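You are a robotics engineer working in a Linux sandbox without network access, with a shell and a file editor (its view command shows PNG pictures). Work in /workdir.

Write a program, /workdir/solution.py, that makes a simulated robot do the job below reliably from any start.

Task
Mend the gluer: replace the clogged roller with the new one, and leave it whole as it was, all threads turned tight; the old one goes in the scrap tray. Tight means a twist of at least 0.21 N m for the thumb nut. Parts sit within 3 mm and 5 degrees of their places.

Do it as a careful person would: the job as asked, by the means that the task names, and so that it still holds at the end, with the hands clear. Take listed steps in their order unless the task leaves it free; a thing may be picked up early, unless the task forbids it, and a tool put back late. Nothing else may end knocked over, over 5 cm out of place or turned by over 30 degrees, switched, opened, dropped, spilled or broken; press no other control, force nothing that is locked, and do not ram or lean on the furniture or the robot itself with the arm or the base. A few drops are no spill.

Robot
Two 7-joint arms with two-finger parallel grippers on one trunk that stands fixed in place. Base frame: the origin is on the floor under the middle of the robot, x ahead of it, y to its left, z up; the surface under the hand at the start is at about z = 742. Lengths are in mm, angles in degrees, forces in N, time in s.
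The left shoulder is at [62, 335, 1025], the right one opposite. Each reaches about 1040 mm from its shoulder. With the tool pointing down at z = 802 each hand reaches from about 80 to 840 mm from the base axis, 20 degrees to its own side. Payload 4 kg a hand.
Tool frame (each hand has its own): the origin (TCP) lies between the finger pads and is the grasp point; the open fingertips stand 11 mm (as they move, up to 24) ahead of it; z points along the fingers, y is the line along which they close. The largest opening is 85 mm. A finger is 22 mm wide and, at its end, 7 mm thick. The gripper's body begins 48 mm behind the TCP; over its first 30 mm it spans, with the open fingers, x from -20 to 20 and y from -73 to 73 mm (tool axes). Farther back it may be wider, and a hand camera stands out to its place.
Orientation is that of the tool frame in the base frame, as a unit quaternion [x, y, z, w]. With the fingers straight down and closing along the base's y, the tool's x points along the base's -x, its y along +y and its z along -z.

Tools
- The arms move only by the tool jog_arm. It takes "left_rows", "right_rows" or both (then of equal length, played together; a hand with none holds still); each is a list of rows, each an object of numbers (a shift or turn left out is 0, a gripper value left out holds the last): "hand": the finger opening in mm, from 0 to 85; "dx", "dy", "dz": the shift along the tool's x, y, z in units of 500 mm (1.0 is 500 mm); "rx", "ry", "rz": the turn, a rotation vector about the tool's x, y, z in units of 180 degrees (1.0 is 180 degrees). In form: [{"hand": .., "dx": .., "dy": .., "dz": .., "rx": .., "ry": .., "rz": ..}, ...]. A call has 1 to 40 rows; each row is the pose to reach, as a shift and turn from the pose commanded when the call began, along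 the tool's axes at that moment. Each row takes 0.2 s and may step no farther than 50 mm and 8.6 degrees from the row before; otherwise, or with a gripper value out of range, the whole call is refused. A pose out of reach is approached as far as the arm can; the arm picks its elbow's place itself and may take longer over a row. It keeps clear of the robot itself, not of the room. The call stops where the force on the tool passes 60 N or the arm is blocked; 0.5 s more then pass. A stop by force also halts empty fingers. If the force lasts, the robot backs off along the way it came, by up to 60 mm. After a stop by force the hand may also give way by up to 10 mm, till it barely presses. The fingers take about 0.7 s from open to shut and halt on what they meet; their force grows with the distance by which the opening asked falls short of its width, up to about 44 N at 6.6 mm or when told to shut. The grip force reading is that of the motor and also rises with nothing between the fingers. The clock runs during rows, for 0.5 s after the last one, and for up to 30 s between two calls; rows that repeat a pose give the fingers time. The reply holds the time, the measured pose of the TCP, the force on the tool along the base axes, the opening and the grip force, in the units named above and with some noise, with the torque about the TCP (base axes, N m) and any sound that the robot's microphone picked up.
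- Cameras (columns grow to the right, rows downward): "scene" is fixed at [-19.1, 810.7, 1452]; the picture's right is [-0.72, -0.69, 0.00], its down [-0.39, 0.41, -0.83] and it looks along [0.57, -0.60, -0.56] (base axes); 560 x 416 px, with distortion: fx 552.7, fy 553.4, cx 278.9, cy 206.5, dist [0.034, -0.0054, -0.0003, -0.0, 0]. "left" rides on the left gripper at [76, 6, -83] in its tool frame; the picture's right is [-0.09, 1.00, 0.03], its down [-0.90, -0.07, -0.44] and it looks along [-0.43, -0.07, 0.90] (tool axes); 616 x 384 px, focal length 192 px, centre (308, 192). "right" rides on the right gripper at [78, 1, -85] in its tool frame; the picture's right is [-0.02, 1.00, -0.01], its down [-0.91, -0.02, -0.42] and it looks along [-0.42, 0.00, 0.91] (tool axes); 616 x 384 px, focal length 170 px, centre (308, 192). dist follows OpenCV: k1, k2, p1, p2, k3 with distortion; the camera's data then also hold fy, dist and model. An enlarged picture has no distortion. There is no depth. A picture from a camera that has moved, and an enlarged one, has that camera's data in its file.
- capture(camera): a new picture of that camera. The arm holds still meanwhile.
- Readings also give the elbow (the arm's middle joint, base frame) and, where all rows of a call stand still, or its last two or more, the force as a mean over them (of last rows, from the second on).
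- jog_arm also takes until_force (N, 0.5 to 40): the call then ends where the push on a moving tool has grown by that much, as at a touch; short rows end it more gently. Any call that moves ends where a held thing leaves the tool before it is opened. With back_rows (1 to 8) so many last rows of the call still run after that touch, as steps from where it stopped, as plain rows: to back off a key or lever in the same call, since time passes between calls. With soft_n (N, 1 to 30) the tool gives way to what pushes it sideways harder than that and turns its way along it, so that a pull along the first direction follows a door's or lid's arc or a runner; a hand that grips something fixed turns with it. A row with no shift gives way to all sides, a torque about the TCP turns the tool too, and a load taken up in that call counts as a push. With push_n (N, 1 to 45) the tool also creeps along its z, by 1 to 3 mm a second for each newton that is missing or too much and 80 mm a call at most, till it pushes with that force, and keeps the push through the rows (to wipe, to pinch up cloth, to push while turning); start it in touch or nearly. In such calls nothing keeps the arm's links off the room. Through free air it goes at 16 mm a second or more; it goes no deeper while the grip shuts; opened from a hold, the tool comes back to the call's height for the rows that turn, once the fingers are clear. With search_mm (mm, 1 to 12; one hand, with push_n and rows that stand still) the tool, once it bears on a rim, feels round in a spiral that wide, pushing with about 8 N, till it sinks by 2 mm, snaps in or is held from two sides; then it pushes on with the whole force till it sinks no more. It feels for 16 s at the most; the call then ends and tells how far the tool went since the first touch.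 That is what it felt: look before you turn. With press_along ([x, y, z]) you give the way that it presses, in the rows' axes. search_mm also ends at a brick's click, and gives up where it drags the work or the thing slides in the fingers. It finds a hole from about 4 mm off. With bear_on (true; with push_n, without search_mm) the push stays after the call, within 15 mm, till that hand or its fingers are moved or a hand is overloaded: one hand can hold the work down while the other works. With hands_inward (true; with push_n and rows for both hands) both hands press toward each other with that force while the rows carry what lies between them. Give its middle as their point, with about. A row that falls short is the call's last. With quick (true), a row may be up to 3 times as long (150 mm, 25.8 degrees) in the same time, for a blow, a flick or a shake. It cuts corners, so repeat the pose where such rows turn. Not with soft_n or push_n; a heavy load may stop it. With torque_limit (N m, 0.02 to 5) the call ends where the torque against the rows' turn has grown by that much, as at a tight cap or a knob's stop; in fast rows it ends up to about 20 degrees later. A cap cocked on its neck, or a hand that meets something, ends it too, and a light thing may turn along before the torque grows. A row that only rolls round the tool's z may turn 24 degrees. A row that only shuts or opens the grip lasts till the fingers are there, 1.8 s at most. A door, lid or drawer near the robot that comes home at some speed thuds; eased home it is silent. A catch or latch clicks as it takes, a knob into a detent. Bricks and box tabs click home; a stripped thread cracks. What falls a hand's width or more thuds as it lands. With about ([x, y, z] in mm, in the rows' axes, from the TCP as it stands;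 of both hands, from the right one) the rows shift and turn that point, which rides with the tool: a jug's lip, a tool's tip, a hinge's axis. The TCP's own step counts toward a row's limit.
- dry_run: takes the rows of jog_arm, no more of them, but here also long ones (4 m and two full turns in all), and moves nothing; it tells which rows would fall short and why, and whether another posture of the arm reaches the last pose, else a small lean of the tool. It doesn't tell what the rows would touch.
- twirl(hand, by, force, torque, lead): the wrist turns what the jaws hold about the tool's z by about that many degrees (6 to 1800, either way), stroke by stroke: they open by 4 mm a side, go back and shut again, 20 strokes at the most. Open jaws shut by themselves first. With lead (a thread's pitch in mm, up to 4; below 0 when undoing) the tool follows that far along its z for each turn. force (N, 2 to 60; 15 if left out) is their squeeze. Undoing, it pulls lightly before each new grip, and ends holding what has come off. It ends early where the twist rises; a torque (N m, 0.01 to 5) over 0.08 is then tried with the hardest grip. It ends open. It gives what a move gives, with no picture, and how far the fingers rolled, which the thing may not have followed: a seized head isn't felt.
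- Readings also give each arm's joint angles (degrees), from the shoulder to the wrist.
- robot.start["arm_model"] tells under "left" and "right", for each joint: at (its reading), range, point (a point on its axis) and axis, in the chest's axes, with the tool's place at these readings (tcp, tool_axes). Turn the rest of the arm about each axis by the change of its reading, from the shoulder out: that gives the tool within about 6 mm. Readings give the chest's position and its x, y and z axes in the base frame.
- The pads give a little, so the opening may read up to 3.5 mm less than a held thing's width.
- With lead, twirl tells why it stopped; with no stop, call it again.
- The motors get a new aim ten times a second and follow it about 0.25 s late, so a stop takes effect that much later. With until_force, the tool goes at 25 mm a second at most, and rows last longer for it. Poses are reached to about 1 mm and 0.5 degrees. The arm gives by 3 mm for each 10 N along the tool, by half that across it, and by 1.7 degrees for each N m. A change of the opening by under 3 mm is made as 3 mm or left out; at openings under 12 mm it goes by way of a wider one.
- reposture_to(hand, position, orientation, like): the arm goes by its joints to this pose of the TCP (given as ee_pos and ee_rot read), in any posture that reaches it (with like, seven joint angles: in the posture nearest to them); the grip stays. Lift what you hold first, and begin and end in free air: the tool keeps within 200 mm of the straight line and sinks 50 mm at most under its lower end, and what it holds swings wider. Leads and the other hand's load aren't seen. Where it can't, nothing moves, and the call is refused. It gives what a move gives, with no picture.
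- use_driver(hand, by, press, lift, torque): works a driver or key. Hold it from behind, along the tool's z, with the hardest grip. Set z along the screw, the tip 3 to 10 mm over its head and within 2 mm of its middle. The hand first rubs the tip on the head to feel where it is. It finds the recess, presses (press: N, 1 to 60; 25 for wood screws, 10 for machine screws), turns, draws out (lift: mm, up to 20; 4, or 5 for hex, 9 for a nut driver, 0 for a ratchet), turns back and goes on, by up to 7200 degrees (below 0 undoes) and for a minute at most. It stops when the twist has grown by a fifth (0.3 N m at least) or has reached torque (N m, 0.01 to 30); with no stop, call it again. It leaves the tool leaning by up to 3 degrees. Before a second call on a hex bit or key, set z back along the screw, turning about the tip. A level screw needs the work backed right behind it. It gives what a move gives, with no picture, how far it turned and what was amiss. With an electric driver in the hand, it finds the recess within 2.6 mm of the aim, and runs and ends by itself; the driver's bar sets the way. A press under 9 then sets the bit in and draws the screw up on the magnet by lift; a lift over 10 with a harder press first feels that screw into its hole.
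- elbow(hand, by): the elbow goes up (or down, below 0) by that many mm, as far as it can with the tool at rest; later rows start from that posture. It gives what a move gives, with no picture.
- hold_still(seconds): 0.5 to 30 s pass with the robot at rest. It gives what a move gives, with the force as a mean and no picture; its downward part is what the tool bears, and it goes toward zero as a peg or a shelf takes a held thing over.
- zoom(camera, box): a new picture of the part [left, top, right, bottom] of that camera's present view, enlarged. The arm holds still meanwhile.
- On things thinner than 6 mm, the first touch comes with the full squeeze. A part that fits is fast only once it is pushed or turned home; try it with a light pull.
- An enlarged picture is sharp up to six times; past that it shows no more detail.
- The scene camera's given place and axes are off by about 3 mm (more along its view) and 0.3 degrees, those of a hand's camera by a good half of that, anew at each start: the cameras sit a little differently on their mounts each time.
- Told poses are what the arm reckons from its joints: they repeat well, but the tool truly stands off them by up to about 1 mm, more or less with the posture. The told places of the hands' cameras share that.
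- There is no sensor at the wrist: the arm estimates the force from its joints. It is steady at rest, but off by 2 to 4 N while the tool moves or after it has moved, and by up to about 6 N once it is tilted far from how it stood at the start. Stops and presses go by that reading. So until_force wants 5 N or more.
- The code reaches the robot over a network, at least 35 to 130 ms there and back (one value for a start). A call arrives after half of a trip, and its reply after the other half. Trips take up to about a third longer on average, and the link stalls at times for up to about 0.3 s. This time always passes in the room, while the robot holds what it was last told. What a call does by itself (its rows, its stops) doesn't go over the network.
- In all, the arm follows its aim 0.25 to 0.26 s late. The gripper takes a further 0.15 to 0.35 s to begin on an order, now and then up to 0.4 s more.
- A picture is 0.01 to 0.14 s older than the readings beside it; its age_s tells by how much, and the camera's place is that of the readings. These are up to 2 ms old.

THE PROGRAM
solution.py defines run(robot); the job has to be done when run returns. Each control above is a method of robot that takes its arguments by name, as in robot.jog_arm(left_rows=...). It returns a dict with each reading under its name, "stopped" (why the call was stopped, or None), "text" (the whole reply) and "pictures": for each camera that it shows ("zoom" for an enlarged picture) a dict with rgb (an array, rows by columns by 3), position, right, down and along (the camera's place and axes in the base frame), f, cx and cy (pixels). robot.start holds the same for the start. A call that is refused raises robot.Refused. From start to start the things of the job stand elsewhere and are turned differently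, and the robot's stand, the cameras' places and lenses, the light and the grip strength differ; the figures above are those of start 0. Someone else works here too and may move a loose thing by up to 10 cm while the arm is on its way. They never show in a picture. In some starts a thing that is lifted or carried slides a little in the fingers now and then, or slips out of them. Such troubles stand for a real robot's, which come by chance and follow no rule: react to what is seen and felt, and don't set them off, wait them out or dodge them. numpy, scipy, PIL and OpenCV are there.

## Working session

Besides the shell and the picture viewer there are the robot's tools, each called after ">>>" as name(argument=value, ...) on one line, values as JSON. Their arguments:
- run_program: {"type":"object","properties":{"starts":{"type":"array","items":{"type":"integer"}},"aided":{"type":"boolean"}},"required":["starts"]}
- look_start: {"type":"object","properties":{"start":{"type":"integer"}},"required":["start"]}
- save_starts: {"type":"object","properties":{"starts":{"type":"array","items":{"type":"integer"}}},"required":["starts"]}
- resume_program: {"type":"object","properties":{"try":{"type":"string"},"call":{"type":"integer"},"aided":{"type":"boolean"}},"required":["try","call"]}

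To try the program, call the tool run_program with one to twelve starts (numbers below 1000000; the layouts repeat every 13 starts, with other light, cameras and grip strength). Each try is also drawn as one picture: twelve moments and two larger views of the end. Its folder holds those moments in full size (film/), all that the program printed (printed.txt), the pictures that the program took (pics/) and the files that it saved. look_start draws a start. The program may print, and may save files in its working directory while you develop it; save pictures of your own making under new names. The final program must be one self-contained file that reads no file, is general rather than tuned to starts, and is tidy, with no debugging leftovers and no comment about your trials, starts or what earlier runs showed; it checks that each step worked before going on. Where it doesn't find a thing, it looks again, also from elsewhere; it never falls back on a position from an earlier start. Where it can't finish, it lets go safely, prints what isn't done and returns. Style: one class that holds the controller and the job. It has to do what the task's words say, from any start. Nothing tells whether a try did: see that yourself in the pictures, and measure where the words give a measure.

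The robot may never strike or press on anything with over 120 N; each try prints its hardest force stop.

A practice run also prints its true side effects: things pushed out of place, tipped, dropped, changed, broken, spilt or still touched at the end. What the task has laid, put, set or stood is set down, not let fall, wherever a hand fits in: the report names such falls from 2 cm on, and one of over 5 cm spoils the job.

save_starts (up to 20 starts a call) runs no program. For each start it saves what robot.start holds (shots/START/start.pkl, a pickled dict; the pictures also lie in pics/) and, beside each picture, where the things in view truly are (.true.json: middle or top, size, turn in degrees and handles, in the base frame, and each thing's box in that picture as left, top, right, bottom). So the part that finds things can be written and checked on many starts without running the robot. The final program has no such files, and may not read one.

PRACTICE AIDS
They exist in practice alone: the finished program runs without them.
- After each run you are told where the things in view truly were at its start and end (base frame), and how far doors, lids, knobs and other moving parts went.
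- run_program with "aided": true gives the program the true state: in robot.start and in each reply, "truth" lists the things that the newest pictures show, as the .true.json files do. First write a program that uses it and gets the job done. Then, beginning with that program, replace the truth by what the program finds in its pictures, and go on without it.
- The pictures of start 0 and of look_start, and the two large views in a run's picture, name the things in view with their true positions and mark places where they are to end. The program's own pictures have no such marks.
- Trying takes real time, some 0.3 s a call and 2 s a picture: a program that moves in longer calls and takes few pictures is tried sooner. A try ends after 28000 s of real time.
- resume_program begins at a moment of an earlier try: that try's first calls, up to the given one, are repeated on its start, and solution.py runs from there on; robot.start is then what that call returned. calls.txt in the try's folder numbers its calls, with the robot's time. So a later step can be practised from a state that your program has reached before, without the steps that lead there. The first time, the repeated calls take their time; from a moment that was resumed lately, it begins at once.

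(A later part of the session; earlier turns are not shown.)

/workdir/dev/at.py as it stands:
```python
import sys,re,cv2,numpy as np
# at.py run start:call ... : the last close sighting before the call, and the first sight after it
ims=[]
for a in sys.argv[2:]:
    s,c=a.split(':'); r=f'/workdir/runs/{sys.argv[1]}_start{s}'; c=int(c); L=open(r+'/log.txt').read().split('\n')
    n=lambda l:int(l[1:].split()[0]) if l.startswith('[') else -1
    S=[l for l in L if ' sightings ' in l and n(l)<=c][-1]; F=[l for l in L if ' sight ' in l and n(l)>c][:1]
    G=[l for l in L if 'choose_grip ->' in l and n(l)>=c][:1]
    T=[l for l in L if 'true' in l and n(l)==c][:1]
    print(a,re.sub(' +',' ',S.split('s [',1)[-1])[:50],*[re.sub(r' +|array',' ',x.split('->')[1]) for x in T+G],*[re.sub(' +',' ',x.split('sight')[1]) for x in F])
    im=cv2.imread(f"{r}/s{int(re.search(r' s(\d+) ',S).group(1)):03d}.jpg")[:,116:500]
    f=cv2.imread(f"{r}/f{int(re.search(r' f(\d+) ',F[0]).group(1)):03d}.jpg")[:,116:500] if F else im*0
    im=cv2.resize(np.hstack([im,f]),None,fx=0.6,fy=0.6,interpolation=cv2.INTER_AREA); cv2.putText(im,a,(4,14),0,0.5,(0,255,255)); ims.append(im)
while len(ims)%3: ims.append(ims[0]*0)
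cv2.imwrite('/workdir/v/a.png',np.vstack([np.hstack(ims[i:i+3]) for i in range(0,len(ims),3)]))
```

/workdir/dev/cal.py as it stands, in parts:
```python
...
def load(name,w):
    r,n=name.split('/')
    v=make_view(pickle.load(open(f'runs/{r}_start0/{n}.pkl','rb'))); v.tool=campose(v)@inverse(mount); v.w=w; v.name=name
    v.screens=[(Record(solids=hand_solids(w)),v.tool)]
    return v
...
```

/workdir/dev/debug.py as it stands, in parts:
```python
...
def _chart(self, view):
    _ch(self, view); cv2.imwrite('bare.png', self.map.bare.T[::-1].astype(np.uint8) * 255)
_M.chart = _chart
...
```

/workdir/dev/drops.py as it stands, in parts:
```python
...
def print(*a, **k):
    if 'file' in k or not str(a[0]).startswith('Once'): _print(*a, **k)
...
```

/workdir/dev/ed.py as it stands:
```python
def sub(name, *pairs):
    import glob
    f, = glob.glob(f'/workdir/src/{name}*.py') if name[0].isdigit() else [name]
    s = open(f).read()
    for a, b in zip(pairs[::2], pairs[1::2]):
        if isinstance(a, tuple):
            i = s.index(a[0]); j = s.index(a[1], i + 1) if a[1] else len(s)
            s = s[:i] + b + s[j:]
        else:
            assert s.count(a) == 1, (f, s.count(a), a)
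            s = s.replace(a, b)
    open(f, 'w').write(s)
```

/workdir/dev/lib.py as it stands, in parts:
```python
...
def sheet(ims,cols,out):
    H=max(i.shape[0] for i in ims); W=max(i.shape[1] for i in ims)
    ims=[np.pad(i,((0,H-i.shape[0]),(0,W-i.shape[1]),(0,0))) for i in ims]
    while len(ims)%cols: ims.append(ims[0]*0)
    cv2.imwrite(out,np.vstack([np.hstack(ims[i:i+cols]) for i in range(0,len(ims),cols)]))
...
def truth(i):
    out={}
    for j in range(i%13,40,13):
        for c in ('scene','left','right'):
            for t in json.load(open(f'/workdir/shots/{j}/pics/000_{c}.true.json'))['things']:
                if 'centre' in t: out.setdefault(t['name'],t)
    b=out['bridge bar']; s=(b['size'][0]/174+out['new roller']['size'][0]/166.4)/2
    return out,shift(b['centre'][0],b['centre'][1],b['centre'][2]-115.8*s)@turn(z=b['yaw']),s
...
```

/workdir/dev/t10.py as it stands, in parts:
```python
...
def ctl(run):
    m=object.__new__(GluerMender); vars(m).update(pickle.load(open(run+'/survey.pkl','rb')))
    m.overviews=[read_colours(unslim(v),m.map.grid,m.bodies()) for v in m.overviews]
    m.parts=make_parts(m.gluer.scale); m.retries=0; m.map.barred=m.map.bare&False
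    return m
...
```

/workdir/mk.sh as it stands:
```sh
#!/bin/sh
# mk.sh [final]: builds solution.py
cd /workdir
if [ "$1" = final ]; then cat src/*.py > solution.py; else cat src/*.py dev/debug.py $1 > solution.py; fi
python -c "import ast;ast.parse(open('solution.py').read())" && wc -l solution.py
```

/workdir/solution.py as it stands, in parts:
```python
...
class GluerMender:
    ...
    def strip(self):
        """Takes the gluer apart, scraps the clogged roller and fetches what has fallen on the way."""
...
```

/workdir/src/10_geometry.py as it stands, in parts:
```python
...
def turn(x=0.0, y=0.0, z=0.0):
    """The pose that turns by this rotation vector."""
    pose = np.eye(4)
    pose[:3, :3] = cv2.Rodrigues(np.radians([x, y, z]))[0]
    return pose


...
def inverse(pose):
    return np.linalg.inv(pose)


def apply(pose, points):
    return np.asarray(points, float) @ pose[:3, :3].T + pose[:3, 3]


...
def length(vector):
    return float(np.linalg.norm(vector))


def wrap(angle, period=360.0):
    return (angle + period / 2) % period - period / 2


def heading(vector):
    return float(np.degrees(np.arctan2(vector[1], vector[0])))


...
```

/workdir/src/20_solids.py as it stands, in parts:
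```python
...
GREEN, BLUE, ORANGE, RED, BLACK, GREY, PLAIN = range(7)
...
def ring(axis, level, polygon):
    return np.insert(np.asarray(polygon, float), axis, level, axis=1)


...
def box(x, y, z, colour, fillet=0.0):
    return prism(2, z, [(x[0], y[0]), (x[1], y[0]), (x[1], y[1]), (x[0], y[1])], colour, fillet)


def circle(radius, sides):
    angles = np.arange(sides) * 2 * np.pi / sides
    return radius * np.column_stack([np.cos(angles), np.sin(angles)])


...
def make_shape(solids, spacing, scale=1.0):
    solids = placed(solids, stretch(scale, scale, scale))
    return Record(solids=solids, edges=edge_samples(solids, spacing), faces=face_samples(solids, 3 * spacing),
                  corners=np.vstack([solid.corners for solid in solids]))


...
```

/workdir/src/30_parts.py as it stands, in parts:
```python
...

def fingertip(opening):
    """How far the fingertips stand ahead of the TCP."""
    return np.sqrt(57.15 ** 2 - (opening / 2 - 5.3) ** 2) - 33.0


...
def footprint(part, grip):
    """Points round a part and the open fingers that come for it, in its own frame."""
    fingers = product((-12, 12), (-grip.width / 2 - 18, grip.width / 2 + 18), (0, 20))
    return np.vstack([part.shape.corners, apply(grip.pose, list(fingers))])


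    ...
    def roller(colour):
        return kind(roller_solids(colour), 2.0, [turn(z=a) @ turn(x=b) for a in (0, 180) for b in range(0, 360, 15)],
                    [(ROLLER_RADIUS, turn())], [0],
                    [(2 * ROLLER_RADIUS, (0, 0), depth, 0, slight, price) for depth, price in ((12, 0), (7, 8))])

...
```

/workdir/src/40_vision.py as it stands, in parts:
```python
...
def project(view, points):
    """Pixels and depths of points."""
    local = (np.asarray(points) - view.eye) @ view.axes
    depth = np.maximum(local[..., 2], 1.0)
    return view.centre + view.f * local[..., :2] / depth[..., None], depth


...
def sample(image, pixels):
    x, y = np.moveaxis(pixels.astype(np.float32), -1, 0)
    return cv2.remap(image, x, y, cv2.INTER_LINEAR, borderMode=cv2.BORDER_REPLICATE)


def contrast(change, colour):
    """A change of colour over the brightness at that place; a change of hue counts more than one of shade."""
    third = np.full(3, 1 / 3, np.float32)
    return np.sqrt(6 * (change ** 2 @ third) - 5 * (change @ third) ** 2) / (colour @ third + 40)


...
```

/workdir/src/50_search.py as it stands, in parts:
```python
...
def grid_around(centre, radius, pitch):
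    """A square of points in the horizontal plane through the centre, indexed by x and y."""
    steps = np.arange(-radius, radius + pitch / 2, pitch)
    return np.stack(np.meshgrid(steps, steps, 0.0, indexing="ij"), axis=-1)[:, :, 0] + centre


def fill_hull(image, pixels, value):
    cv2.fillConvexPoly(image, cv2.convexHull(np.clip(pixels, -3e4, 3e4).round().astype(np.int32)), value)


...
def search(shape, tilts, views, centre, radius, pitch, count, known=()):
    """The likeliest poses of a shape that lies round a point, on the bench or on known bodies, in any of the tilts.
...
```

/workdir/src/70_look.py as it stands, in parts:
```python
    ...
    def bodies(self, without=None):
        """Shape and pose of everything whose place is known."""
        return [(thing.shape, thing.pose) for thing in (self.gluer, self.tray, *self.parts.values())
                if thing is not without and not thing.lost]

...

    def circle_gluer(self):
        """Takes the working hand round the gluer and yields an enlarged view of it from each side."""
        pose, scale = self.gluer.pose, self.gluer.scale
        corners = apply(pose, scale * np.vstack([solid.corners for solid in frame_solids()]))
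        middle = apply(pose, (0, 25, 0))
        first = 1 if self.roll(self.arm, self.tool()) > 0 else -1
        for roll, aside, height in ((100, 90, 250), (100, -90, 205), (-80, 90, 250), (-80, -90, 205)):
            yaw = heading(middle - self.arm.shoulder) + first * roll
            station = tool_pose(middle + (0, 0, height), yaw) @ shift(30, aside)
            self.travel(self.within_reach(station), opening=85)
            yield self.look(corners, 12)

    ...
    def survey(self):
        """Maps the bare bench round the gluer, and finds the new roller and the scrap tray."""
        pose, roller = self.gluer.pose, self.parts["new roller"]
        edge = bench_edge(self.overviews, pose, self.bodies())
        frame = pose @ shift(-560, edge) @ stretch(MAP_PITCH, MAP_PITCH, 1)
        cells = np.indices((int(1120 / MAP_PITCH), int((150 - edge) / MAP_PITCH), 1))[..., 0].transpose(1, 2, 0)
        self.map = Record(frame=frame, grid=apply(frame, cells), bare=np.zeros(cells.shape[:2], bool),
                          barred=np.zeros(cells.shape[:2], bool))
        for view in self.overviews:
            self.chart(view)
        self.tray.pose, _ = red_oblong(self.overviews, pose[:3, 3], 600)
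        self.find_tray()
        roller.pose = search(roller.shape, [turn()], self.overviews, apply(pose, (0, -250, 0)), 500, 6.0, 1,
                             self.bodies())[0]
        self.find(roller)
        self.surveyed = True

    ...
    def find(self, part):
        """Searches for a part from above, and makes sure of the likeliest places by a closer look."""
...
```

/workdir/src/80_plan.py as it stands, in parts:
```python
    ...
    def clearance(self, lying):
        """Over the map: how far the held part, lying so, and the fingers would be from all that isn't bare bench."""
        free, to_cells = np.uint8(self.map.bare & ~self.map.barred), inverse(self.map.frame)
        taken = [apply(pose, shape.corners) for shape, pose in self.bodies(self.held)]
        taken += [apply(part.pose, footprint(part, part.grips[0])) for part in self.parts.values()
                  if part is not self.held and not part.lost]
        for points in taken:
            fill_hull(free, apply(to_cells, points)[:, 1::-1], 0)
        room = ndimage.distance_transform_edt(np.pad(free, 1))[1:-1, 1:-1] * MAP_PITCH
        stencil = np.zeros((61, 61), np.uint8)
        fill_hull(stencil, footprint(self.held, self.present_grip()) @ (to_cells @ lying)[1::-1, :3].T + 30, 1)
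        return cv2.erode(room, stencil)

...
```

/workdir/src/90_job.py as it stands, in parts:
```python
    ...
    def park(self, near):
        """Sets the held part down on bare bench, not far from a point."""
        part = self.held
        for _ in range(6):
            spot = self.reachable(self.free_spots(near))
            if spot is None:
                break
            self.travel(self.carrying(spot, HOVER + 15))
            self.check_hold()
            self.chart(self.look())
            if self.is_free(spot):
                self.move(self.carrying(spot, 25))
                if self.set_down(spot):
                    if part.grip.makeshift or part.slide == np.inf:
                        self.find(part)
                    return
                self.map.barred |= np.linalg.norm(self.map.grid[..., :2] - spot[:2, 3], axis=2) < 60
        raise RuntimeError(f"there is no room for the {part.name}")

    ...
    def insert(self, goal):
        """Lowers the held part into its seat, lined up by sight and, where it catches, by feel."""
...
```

View /workdir/runs/023_start47/film.png

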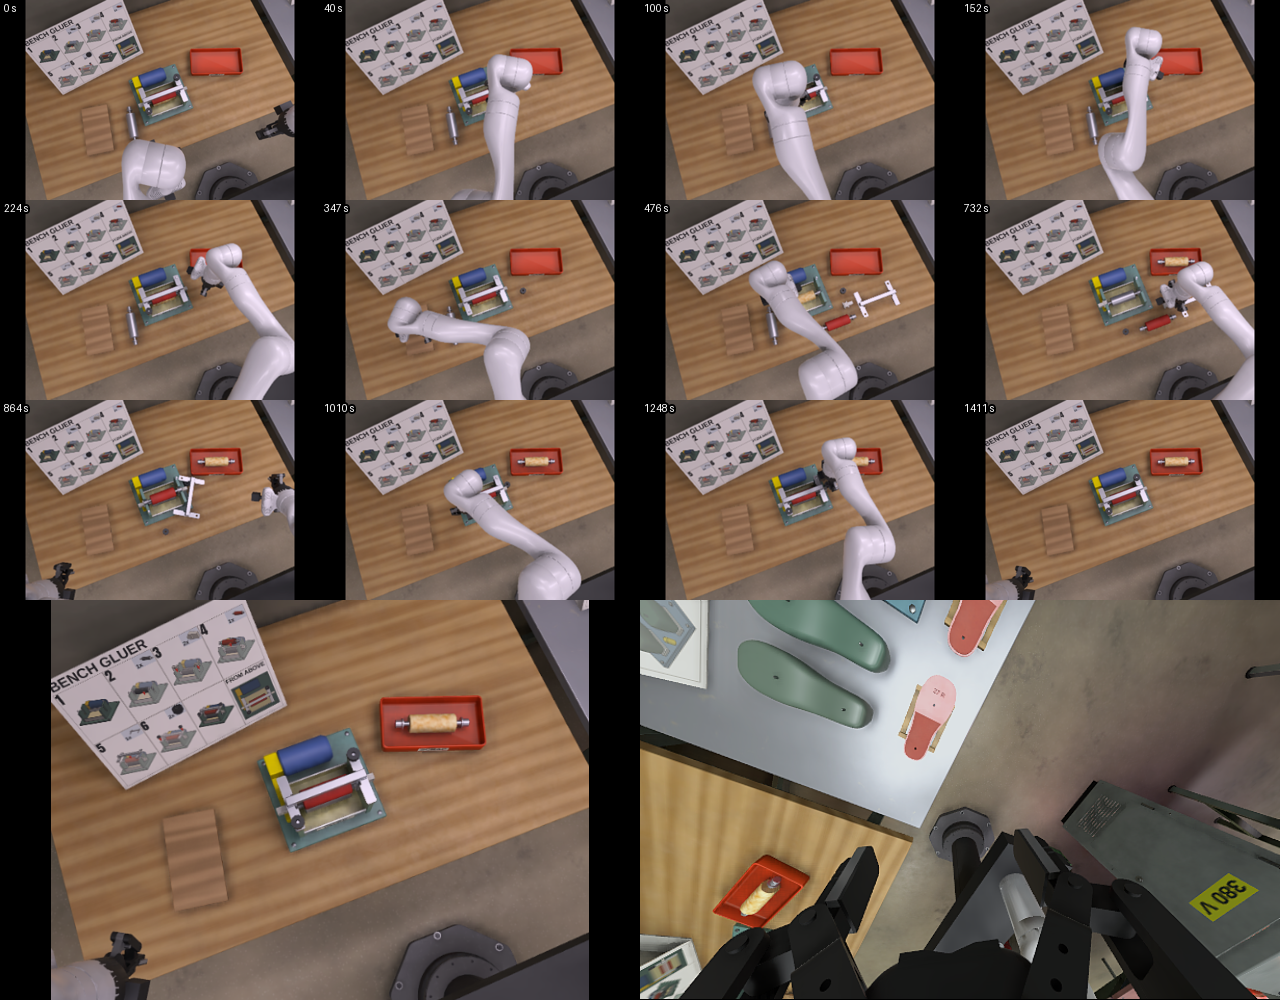

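```bash
cd /workdir && ./mk.sh final && cp solution.py good_023.py && cat > dev/s.py <<'E'
import sys,re
# one-line story of each run
for r in sys.argv[1:]:
    out=[]
    for l in open(r+'/log.txt'):
        l=re.sub(r' +',' ',l); w=l.split(); n=w[0][1:]
        if 'bring ===' in l: out.append('|'+''.join(x[0] for x in w[4:]).upper())
        elif 'choose_grip' in l and '->' in l: out.append(w[4][0]+('m' if float(l.split('price ')[1].split()[0])>8 else ''))
        elif 'DROP' in l: out.append('DROP'+re.sub(r'[ .]+',',',l[l.rindex('['):].strip()))
        elif '!!' in l and 'drop' not in l: out.append('!'+n+w[3][:2]+':'+('slip' if 'slipped' in l else 'slid' if 'has slid' in l else 'LIMIT' if 'limit' in l else 'touch' if 'as was asked' in l else 'block' if 'stopped' in l else '_'.join(w[-2:])))
        elif ' find -> ' in l and 'true' not in l: out.append('f')
        elif ' lower -> ' in l and abs(float(w[4]))>2.5: out.append(f'v{float(w[4]):.0f}')
        elif ' hold ' in l and float(l.split('slide ')[1].split()[0])>3: out.append('s'+l.split('slide ')[1].split()[0])
    print(r[5:].replace('_start',':'),' '.join(out).replace(' |','|'))
E
python dev/s.py runs/023*
```

```text
1609 solution.py
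023:40 f|RN r|LN l !194pa:slip f lm !218ta:left_nut f lm f|B l|PR l|RS l|LS l|CR r|NR r|LS l|RS l|PR l|B l|LN l|RN l
023:41 f|RN r|LN r|B r|PR r|RS r|LS r|CR r !289sc:slip f r|NR l|LS l|RS r|PR r|B r|LN r|RN r
023:42 f|RN l|LN l|B l|PR l v11|RS l|LS l|CR l|NR l|LS l|RS l|PR l|B l|LN l|RN l
023:43 f|RN r|LN r|B r|PR r|RS r|LS l v11 v11|CR r|NR l|LS l|RS l f l|PR l|B r|LN r|RN r
023:44 f|RN l|LN l|B l|PR l s5.8 v12 s5.8 s5.8|RS l v12|LS l|CR l|NR l s4.7|LS l f l|RS l|PR l|B l|LN l|RN l
023:45 f|RN r|LN r|B r s3.7|PR r|RS r|LS l|CR r|NR l|LS l|RS r !401in:slip f rm !428pa:slip f rm f f r|PR r s5.3|B r|LN r|RN r
023:46 f|RN l|LN l|B l|PR l v12 s3.6 s8.1|RS l|LS l s3.1|CR l|NR l|LS l|RS l|PR l|B l|LN l|RN l s3.2
023:47 f|RN l|LN l v12|B l|PR l|RS l|LS l v12|CR l|NR l s12.4 !349in:slid s14.9 l f l|LS l|RS l|PR l|B l !502in:slip f rm s19.6 f l|LN l v6|RN l f l !692ta:touch l !701ta:touch l !711ta:touch f l
023:48 f|RN l|LN l v7 v13|B l|PR l|RS l|LS l|CR l|NR l|LS l|RS l|PR l|B l f l|LN l|RN l
023:49 f|RN r|LN r|B r|PR r|RS r|LS r|CR r|NR r|LS r f r|RS r|PR r|B r|LN r|RN r
023:50 f|RN l|LN l|B l|PR l|RS l|LS l|CR l|NR l|LS l|RS l|PR l|B l|LN l|RN l
023:51 f|RN l|LN l|B l v6|PR l|RS l|LS l v7|CR r v4|NR l|LS l f l|RS l s3.1|PR l|B l s3.7|LN l|RN l
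```

```bash
cd /workdir && cat > /tmp/e.py <<'E'
__name__='x'
exec(open('/workdir/dev/t10.py').read())
ims=[]
for s in (42,43,44,46,47,48,51,49):
    m=ctl(f'/workdir/runs/023_start{s}')
    g=apply(m.gluer.pose,grid_around((-300,-20,0),200,1.5))
    tops=[];W=[];E=[]
    for v in m.overviews:
        px,_=project(v,g); w=cv2.erode(sample(v.unknown,px),np.ones((5,5)))==1
        im=cv2.GaussianBlur(sample(v.smooth,px),(0,0),1.0)
        gx,gy=(cv2.Sobel(im,-1,*o,scale=0.25) for o in ((0,1),(1,0)))
        E.append(np.ma.array(contrast(gx,im),mask=~w)); tops.append(im*w[...,None]); W.append(w)
    top=(sum(tops)/np.maximum(1,sum(W))[...,None]).astype(np.uint8)[:,:,::-1]
    e=np.ma.stack(E).mean(0).filled(0)
    e=np.dstack([(e*4000).clip(0,255).astype(np.uint8)]*3)
    ims.append(np.hstack([x.transpose(1,0,2)[::-1] for x in (top,e)]))
sheet(ims,3,'/workdir/v/a.png')
E
python /tmp/e.py
```

```text
(no output)
```

View /workdir/v/a.png

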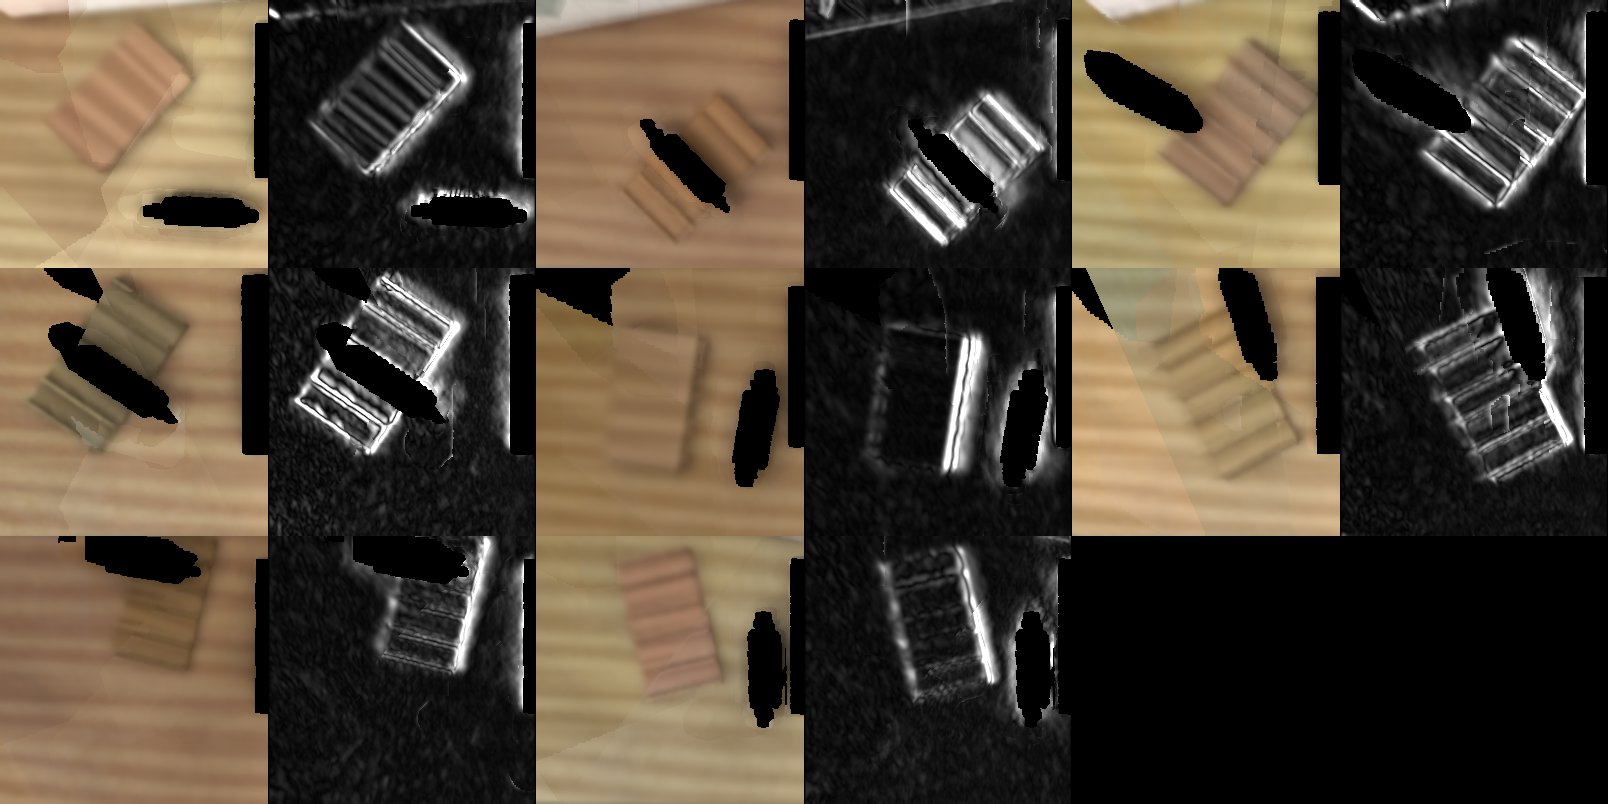

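```bash
cd /workdir && cat > /tmp/e.py <<'E'
__name__='x'
exec(open('/workdir/dev/t10.py').read())
cr=make_shape([box((-90,90),(-55,55),(0,12),PLAIN)],4.0)
out=[]
for r in sorted(glob.glob('/workdir/runs/02[123]_*')):
    s=int(r.split('start')[1]); m=ctl(r); t=truth(s)[0].get('roller cradle')
    p=search(cr,[turn()],m.overviews,apply(m.gluer.pose,(-300,0,0)),170,5.0,1,m.bodies())[0]
    out.append(f"{s}:{length(p[:2,3]-t['centre'][:2]):.0f}/{wrap(heading(p[:3,0])-t['yaw'],90):.0f}")
    if s>=40: out.append(str(np.round(t['size']).astype(int))+str(apply(inverse(m.gluer.pose),t['centre'])[:2].astype(int)))
print(*out)
E
python /tmp/e.py
```

```text
Traceback (most recent call last):
  File "/tmp/e.py", line 8, in <module>
    out.append(f"{s}:{length(p[:2,3]-t['centre'][:2]):.0f}/{wrap(heading(p[:3,0])-t['yaw'],90):.0f}")
                                     ~^^^^^^^^^^
TypeError: 'NoneType' object is not subscriptable
```

```bash
cd /workdir && grep -l "roller cradle" shots/*/pics/*.true.json | wc -l; python - <<'E'
import json
for t in json.load(open('/workdir/shots/0/pics/000_scene.true.json'))['things']:
    if 'cradle' in t['name']: print(t)
E
sed -i "s/^    p=search/    if not t: continue\n    p=search/" /tmp/e.py; python /tmp/e.py
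```

```text
87
{'name': 'roller cradle', 'centre': [498.0, 482.0, 748.0], 'size': [113.0, 202.0, 11.0], 'yaw': -101.0, 'tilt': 180, 'foot_top_z': [742.0, 753.0], 'box': [130, 309, 252, 417]}
26:16/-1 27:9/-3 28:16/-2 29:9/-0 31:21/0 32:17/-3 33:176/29 34:17/-1 13:17/-1 16:11/0 17:8/1 30:22/1 36:6/1 37:25/-2 38:6/-2 40:5/-3 [114 204  11][-324    2] 41:21/-2 [119 213  11][-293   41] 42:8/-0 [112 201  11][-314   28] 43:8/1 [115 206  11][-260  -69] 44:20/0 [125 223  12][-245   -6] 45:26/3 [118 210  11][-253   53] 46:23/-1 [130 232  12][-333   33] 47:27/5 [116 206  11][-315  -18] 49:7/1 [112 200  11][-298   48] 50:21/-2 [123 220  12][-345   29] 51:6/-2 [111 198  11][-249   88]
```

```bash
cd /workdir && cat > /tmp/e.py <<'E'
__name__='x'
exec(open('/workdir/dev/t10.py').read())
out=[]
extra={9:dict(centre=[558,627,738],yaw=-56)}
for r in sorted(glob.glob('/workdir/runs/02[123]_*')+glob.glob('/workdir/runs/017_*')):
    s=int(r.split('start')[1]); m=ctl(r); t=truth(s)[0].get('roller cradle') or extra[s%13]
    cr=make_shape([box((-53.5,53.5),(-96,96),(0,10.5),PLAIN)],4.0,m.gluer.scale)
    p=search(cr,[turn()],m.overviews,apply(m.gluer.pose,(-300,0,0)),130,5.0,1,m.bodies())[0]
    out.append(f"{s}:{length(p[:2,3]-t['centre'][:2]):.0f}/{wrap(heading(p[:3,0])-t['yaw'],180):.0f}")
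print(*out)
E
python /tmp/e.py
```

```text
11:6/-1 14:10/1 15:7/1 25:11/-1 4:4/-2 9:1/1 26:4/-0 27:9/1 28:3/1 29:5/3 31:1/1 32:3/1 33:10/1 34:4/-0 13:4/-0 16:8/-3 17:8/-2 30:4/-2 35:5/1 36:7/0 37:5/-1 38:42/-1 40:5/1 41:8/1 42:8/-3 43:8/-2 44:5/1 45:8/-1 46:3/1 47:4/-0 48:4/1 49:7/0 50:6/-1 51:6/-1
```

```bash
cd /workdir && cat > /tmp/e.py <<'E'
import sys; sys.path.insert(0,'/workdir/dev')
from ed import sub
sub('30','def fingertip','''def cradle_shape(scale):
    """The board that spare rollers are kept on."""
    return make_shape([box((-53.5, 53.5), (-96, 96), (0, 10.5), PLAIN)], 4.0, scale)


def fingertip''')
sub('70','''"""Maps the bare bench round the gluer, and finds the new roller and the scrap tray."""''','''"""Maps the bare bench round the gluer, and finds the scrap tray, the new roller and its wooden cradle."""''',
('        roller.pose = search(','        self.surveyed = True'),'''        front, cradle = apply(pose, (0, -250, 0)), cradle_shape(self.gluer.scale)
        roller.pose = search(roller.shape, [turn()], self.overviews, front, 500, 6.0, 1, self.bodies())[0]
        self.find(roller)
        board = search(cradle, [turn()], self.overviews, apply(pose, (-300, 0, 0)), 150, 5.0, 1, self.bodies())[0]
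        self.paint(self.map.allowed, apply(board, cradle.corners), 0)
''','barred=np.zeros(cells.shape[:2], bool))','allowed=np.ones(cells.shape[:2], np.uint8))',
'    def circle_gluer','''    def paint(self, layer, points, value):
        """Fills a layer of the map under the hull of these points."""
        fill_hull(layer, apply(inverse(self.map.frame), points)[:, 1::-1], value)

    def circle_gluer''')
sub('80',('        free, to_cells =','        room = nd'),'''        free, to_cells = self.map.bare * self.map.allowed, inverse(self.map.frame)
        for shape, pose in self.bodies(self.held):
            self.paint(free, apply(pose, shape.corners), 0)
        for part in self.parts.values():
            if part is not self.held and not part.lost:
                self.paint(free, apply(part.pose, footprint(part, part.grips[0])), 0)
''')
sub('90','self.map.barred |= np.linalg.norm(self.map.grid[..., :2] - spot[:2, 3], axis=2) < 60','self.paint(self.map.allowed, spot[:3, 3] + ring(2, 0, circle(60, 12)), 0)')
sub('/workdir/dev/t10.py','m.map.barred=m.map.bare&False',"m.map.allowed=getattr(m.map,'allowed',np.ones(m.map.bare.shape,np.uint8))")
sub('/workdir/dev/debug.py','self.map.bare.T[::-1].astype(np.uint8) * 255','(self.map.bare * (128 + 127 * self.map.allowed)).T[::-1]')
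E
python /tmp/e.py; sed -n '/bring === right nut/,$p' runs/023_start47/log.txt | awk '{n=substr($1,2)+0} n>660 && n<740' | cut -c1-200 | sed 's/  */ /g'; grep "^69[12] " runs/023_start47/raw.txt | cut -c1-170; grep -A3 "lower -> 4" runs/023_start51/log.txt | cut -c1-160; python dev/at.py 023 47:686 47:722 40:207 40:229 45:414 45:440 45:470 41:302 47:520 | cut -c1-230
```

```text
[661 1132] tighten -> True
[665 1135] f61 sight left nut 0.79 d [ 0.6 0.2 0.8 -0. -0.2 -0.6]
[665 1135] bring === right nut
[665 1135] choose_grip -> left [625.4 46.2 773.2][43.5 0.1 0.2] w 27 price 0 roll 70 strain 2 clash 3
[669 1145] f62 sight right nut 0.01 d [ 1.5 -1.9 -0.1 0. 0. -0. ]
[669 1145] find right nut
[676 1154] s63 sightings right nut r180 5.1s [129 28 10]F 0.83/0.94 [129 28 11] 0.83/0.90 [129 28 11] 0.83/0.90 [129 28 11] 0.83/0.90
[682 1163] s64 sightings right nut r25 4.2s [129 28 10]F 0.75/0.84 [129 28 10] 0.74/0.79 [129 28 10] 0.74/0.78 [127 28 12]F 0.61/0.70
[682 1163] find -> [679.9 101.5 754.3][-80.1 -0.5 0.1] flat True seated False
[682 1163] choose_grip -> left [679.9 101.6 773.8][-80.1 -0.5 0.1] w 27 price 0 roll -60 strain 2 clash 336
[686 1176] f65 sight right nut 0.77 d [ 0.4 -0.1 0.8 -0.1 0. -15.2]
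[692 1186] !! take the left arm was stopped in row 8 (left hand): the force on the tool changed by as much as was asked; the commanded pose now lies on the row's line, as far along as the tool got
[692 1186] choose_grip -> left [680. 101.2 774.5][-80.2 -0.4 -0.1] w 27 price 0 roll -60 strain 2 clash 330
[697 1196] f66 sight right nut 0.76 d [ 0.6 0.3 0.5 -0.1 -0. 5.9]
[701 1202] !! take the left arm was stopped in row 6 (left hand): the force on the tool changed by as much as was asked; the commanded pose now lies on the row's line, as far along as the tool got
[701 1202] choose_grip -> left [680.2 100.6 775.1][-89.4 -0.5 -0.1] w 27 price 0 roll -69 strain 3 clash 260
[706 1212] f67 sight right nut 0.77 d [ 0. -0.2 0.2 0. 0. -3.3]
[711 1221] !! take the left arm was stopped in row 9 (left hand): the force on the tool changed by as much as was asked; the commanded pose now lies on the row's line, as far along as the tool got
[711 1221] find right nut
[718 1229] s68 sightings right nut r180 5.4s [130 28 10]F 0.76/0.87 [129 28 8] 0.81/0.86 [129 28 8] 0.80/0.86 [129 28 8] 0.80/0.86
[722 1236] s69 sightings right nut r25 3.5s [129 28 10]F 0.72/0.82 [130 28 10] 0.72/0.77 [130 28 10] 0.72/0.76 [127 28 11]F 0.58/0.68
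[722 1236] find -> [679.9 101.4 754.2][133.9 0.1 0.1] flat True seated False
[722 1236] choose_grip -> left [679.9 101.5 773.7][-91.1 -0.2 -0. ] w 27 price 0 roll -71 strain 2 clash 309
[726 1249] f70 sight right nut 0.77 d [-0.5 0.1 0.8 0. 0. 2.5]
[738 1267] f71 hold right nut 0.78/0.78 slide 0.7 d [ 0.1 -0.5 0.5 0.2 -0.1 -0. ]
[738 1267] f72 seat gluer 0.79 d [-0.4 0.2 0.6 -0. 0.1 0.1]
691 1183.3 l jog_arm settle<take<bring 5 [679.6 100.9 814.3][-95.3  -0.3  -0.1] F [ 1.7 -1.4 -0.9] M [ 0.21  0.29 -0.05] w 41.2 0.0 j [ 27  61  19  50 -18  71  84]  
692 1185.7 l jog_arm glide<move<take 8 [680.4 100.9 785.5][-95.3  -0.2   0. ] F [1.5 0.2 1.5] M [-0.16  0.3   0.01] w 41.2 0.1 j [ 27  63  20  52 -19  68  84] stopped in 
47:686 129 28 10]F 0.75/0.84 [129 28 10] 0.74/0.79 [129 2  left [680. 101.2 774.5][-80.2 -0.4 -0.1] w 27 price 0 roll -60 strain 2 clash 330  right nut 0.76 d [ 0.6 0.3 0.5 -0.1 -0. 5.9]
47:722 129 28 10]F 0.72/0.82 [130 28 10] 0.72/0.77 [130 2  left [679.9 101.5 773.7][-91.1 -0.2 -0. ] w 27 price 0 roll -71 strain 2 clash 309  right nut 0.77 d [-0.5 0.1 0.8 0. 0. 2.5]
40:207 -209 -94 14]F 0.76/0.89 [-209 -94 14] 0.76/0.84 [-  left [508. 321.1 783.4][77. 36. 0.] w 26 price 46 roll 59 strain 38 clash 2  left nut 0.84 d [ 0.7 0.3 1.1 0. -0.1 0.2]
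40:229 -293 -136 14]F 0.78/0.90 [-293 -136 14] 0.81/0.87   left [461.2 404.6 783.7][86.7 36. 0. ] w 26 price 46 roll 55 strain 38 clash 2  left nut 0.83 d [ 0.8 0.3 0.9 0. -0.2 0.3]
45:414  163 -199 17]F 0.73/0.91 [ 163 -199 17] 0.73/0.86   right [ 446.7 -194.8 777.2][-40.5 -54. -0. ] w 47 price 40 roll -97 strain 57 clash 9  right spacer 0.79 d [-0.2 -1.1 -0.3 0.2 -0.1 -0.2]
45:440 226 -54 13]F 0.74/0.94 [226 -54 12] 0.75/0.90 [226  right [ 623.7 -250.7 787.9][94. 0. 0.] w 43 price 40 roll 86 strain 3 clash 7  right spacer 0.84 d [ 0.1 -0.3 0.4 -0.2 -0.1 -0.1]
45:470  156 -126 13] 0.72/0.86 [ 154 -126 13] 0.71/0.86 [  right [ 539.4 -211.3 780.5][94.3 0.4 0.1] w 14 price 0 roll 80 strain 3 clash 1  right spacer 0.84 d [ 0.6 -0.1 0.4 0.1 -0. 0. ]
41:302 -1 0 50]F 0.67/0.80 [-1 0 50]F 0.67/0.80 [-1 0 50]  left [570.9 193.3 768.4][-112.1 0.2 -2.4] w 43 price 0 roll -96 strain 5 clash 4  clogged roller 0.76 d [ 0.2 1. 0.3 0. 0.2 -0.1]
47:520 114 -29 14] 0.78/0.91 [114 -29 14] 0.78/0.91 [114   left [541.1 -84.9 782.7][-100.6 0.2 0.1] w 15 price 0 roll -60 strain 2 clash 6  bridge 0.80 d [ 0.8 -0.1 0.2 0.2 -0.4 0.1]
```

View /workdir/v/a.png

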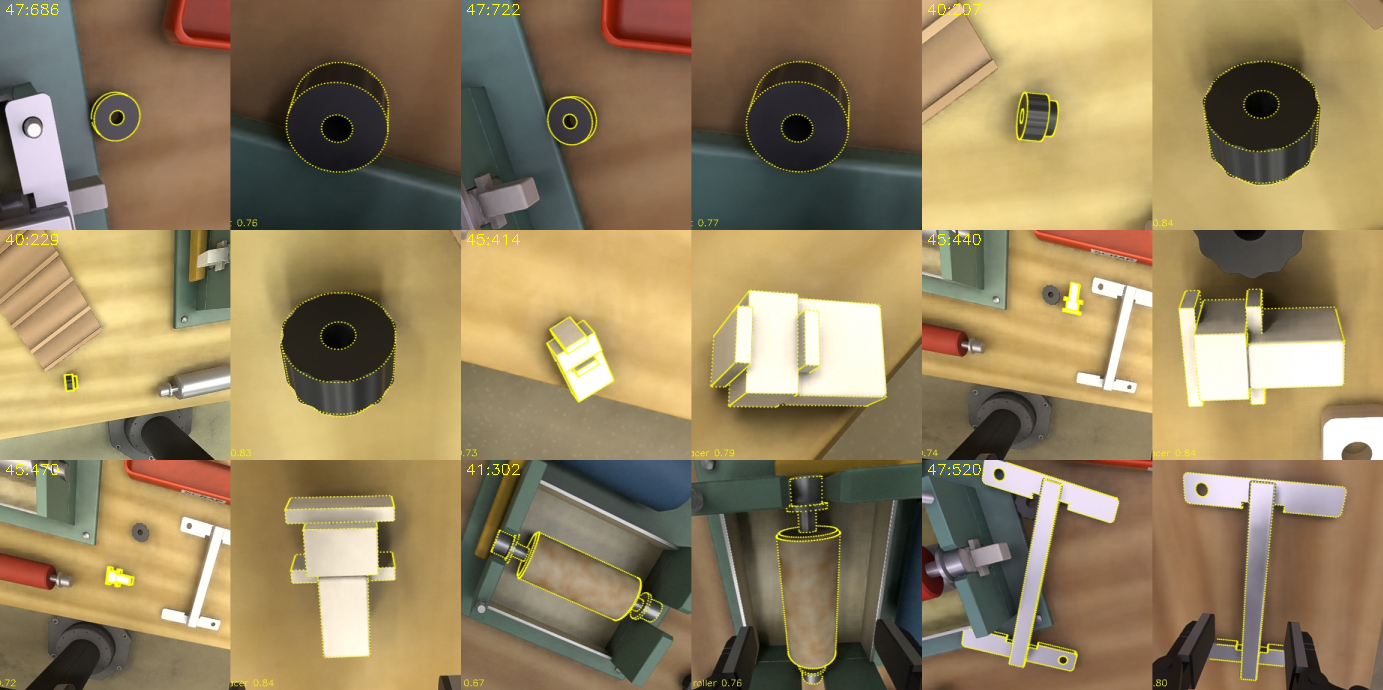

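```bash
cd /workdir && f(){ grep -E "^($2) " runs/023_start$1/raw.txt | sed 's/ M \[[^]]*\]//; s/ j \[[^]]*\]//; s/jog_arm //; s/  */ /g' | cut -c1-190; }; f 40 "19[2-4]|21[5-8]|23[7-9]|240"; echo; f 45 "399|40[01]|42[3-8]"; echo; f 47 "50[0-2]";  f 41 "28[7-9]"; grep -B3 -A3 "lower -> [34]" runs/023_start51/log.txt | cut -c1-150| sed 's/  */ /g'
```

```text
192 394.1 l glide<move<travel 1 [554.8 173. 926.4][101.4 0.2 0. ] F [ 0.6 -0.6 -1.8] w 26.8 42.5 
193 395.3 l glide<move<travel 3 [553.5 264.8 925.1][91.3 0.5 0.2] F [-0.8 -1.3 -0.4] w 26.8 42.7 
194 396.5 l glide<move<travel 7 [554.3 265. 877.9][90.8 -0.2 -0.1] F [0.6 0.1 2.2] w 0.0 33.0 stopped in row 4 (left hand): the held thing left the tool; the commanded pose is now the measur
215 431.1 l settle<take<bring 5 [508.3 322.3 824.7][76.8 36. -0. ] F [1.5 0.8 0.2] w 35.2 0.0 
216 433.5 l glide<move<take 9 [507.9 321.1 783.6][77.6 35.6 0.4] F [1.4 1.3 1.6] w 35.2 0.1 
217 434.9 l set_opening<clamp<take 1 [507.9 321.2 784.4][77.6 35.6 0.4] F [1.3 0.9 1.4] w 0.0 31.4 
218 436.1 l set_opening<clamp<take 1 [507.8 321.1 784.4][77.6 35.6 0.4] F [1.2 0.9 1.4] w 34.8 0.0 
237 465.2 l settle<take<bring 5 [460.8 405.9 824.9][87.1 35.8 0.2] F [ 2.9 0.7 -0.4] w 34.8 0.1 
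238 466.8 l settle<take<bring 5 [461.1 404.8 824.5][87.2 35.9 -0.1] F [2. 1. 1.1] w 34.8 0.0 
239 468.4 l settle<take<bring 5 [461.2 404.9 824.5][86.3 35.9 -0.2] F [ 1.3 -0.1 1.8] w 34.8 0.1 
240 470.6 l glide<move<take 8 [460.8 406. 784. ][87.4 35.3 0.1] F [1.1 0.4 1.5] w 34.8 0.0 

399 704.2 r set_opening<clamp<take 1 [ 523.8 -188.9 782.2][48.8 0.3 -0. ] F [-1. -2.5 -1.6] w 13.7 38.3 
400 706.5 r glide<take<bring 5 [ 523.5 -188.6 801.6][48.8 0.3 -0. ] F [-0.6 -1.2 -2.8] w 13.7 38.1 
401 708.0 r glide<move<travel 10 [ 524. -188.7 866.9][48.8 0.1 0. ] F [ 0.6 -0.8 -1.4] w 0.0 27.4 stopped in row 6 (right hand): the held thing left the tool; the commanded pose is now the m
423 748.4 r glide<move<take 9 [ 445.9 -193.5 776.9][-40.1 -54.1 -0.4] F [ 0.9 1.6 -2.2] w 56.4 0.1 
424 750.2 r set_opening<clamp<take 1 [ 446.3 -193.7 778.5][-40.7 -54.5 0.3] F [-0.2 2.1 1.1] w 41.5 36.9 
425 751.8 r glide<take<bring 5 [ 446.3 -194.3 796.9][-40.5 -54.3 -0. ] F [ 1.9 -0.7 -4.1] w 40.1 30.5 
426 754.4 r glide<move<travel 10 [ 447. -193.6 923.1][-40.5 -54.3 -0. ] F [ 0.5 2. -3.4] w 40.1 30.7 
427 758.4 r glide<move<travel 16 [ 542.5 -208.4 921.9][ 4.1 36.4 0. ] F [-0.5 -1. -0.3] w 40.1 30.3 
428 760.9 r glide<move<travel 6 [ 542.3 -209.1 873.6][ 4.2 36.2 0.3] F [-0.2 -0.8 -2.3] w 19.2 2.1 stopped in row 4 (right hand): the held thing left the tool; the commanded pose is now the 

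500 825.5 l glide<take<bring 5 [536.5 -80.4 802.9][-91.8 -0.3 0. ] F [-1.3 1.9 -4.5] w 17.2 44.0 
501 828.8 l glide<move<travel 10 [536. -80.4 924.5][-91.8 -0.3 0. ] F [ 0.3 -0.1 -4. ] w 17.2 43.9 
502 830.6 l glide<move<travel 8 [627.6 163.4 927.3][-91.5 -0.3 0. ] F [-1.2 -0.6 -1.9] w 0.0 33.6 stopped in row 7 (left hand): the held thing left the tool; the commanded pose is now the me
287 498.2 r set_opening<clamp<take 1 [526.8 -99.1 790.8][89.5 0. 0.2] F [ 0.4 0.3 -0.2] w 43.2 47.1 
288 501.8 r glide<take<bring 15 [527.3 -99.5 866.5][89.5 0. 0.2] F [-1.9 1. -6.7] w 43.2 47.4 
289 503.5 r glide<move<travel 4 [ 527.5 -100.1 907.2][89.4 -0.2 0.3] F [-0.8 -1. -2.7] w 0.0 39.0 stopped in row 4 (right hand): the held thing left the tool; the commanded pose is now the m
[316 537] choose_grip -> right [490. 87.2 806.2][93.6 0. -0. ] w 41 price 0 roll 49 strain 1 clash 0
[322 552] f20 sight clogged roller 0.74 d [ 0.1 0.6 0.1 0. -0.1 -0.1]
[333 573] f21 hold clogged roller 0.62/0.62 slide 0.8 d [ 0.3 -0.1 0.7 0. -0.6 0.3]
[336 578] lower -> 3.88 miss [0.75 0.76] F [ 0.1 -0.4 -1. ] at [288.1 87.1 24.3][165.9 -0. 0. ]
[340 583] f22 sight clogged roller 0.64 d [-2.6 0.4 1.2 0. -1. 0.3]
[347 592] find_tray -> [ 595. -195.1 749.5][79.6 0. 0. ] [241.54 118.07 70. ]
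[347 592] bring === new roller
```

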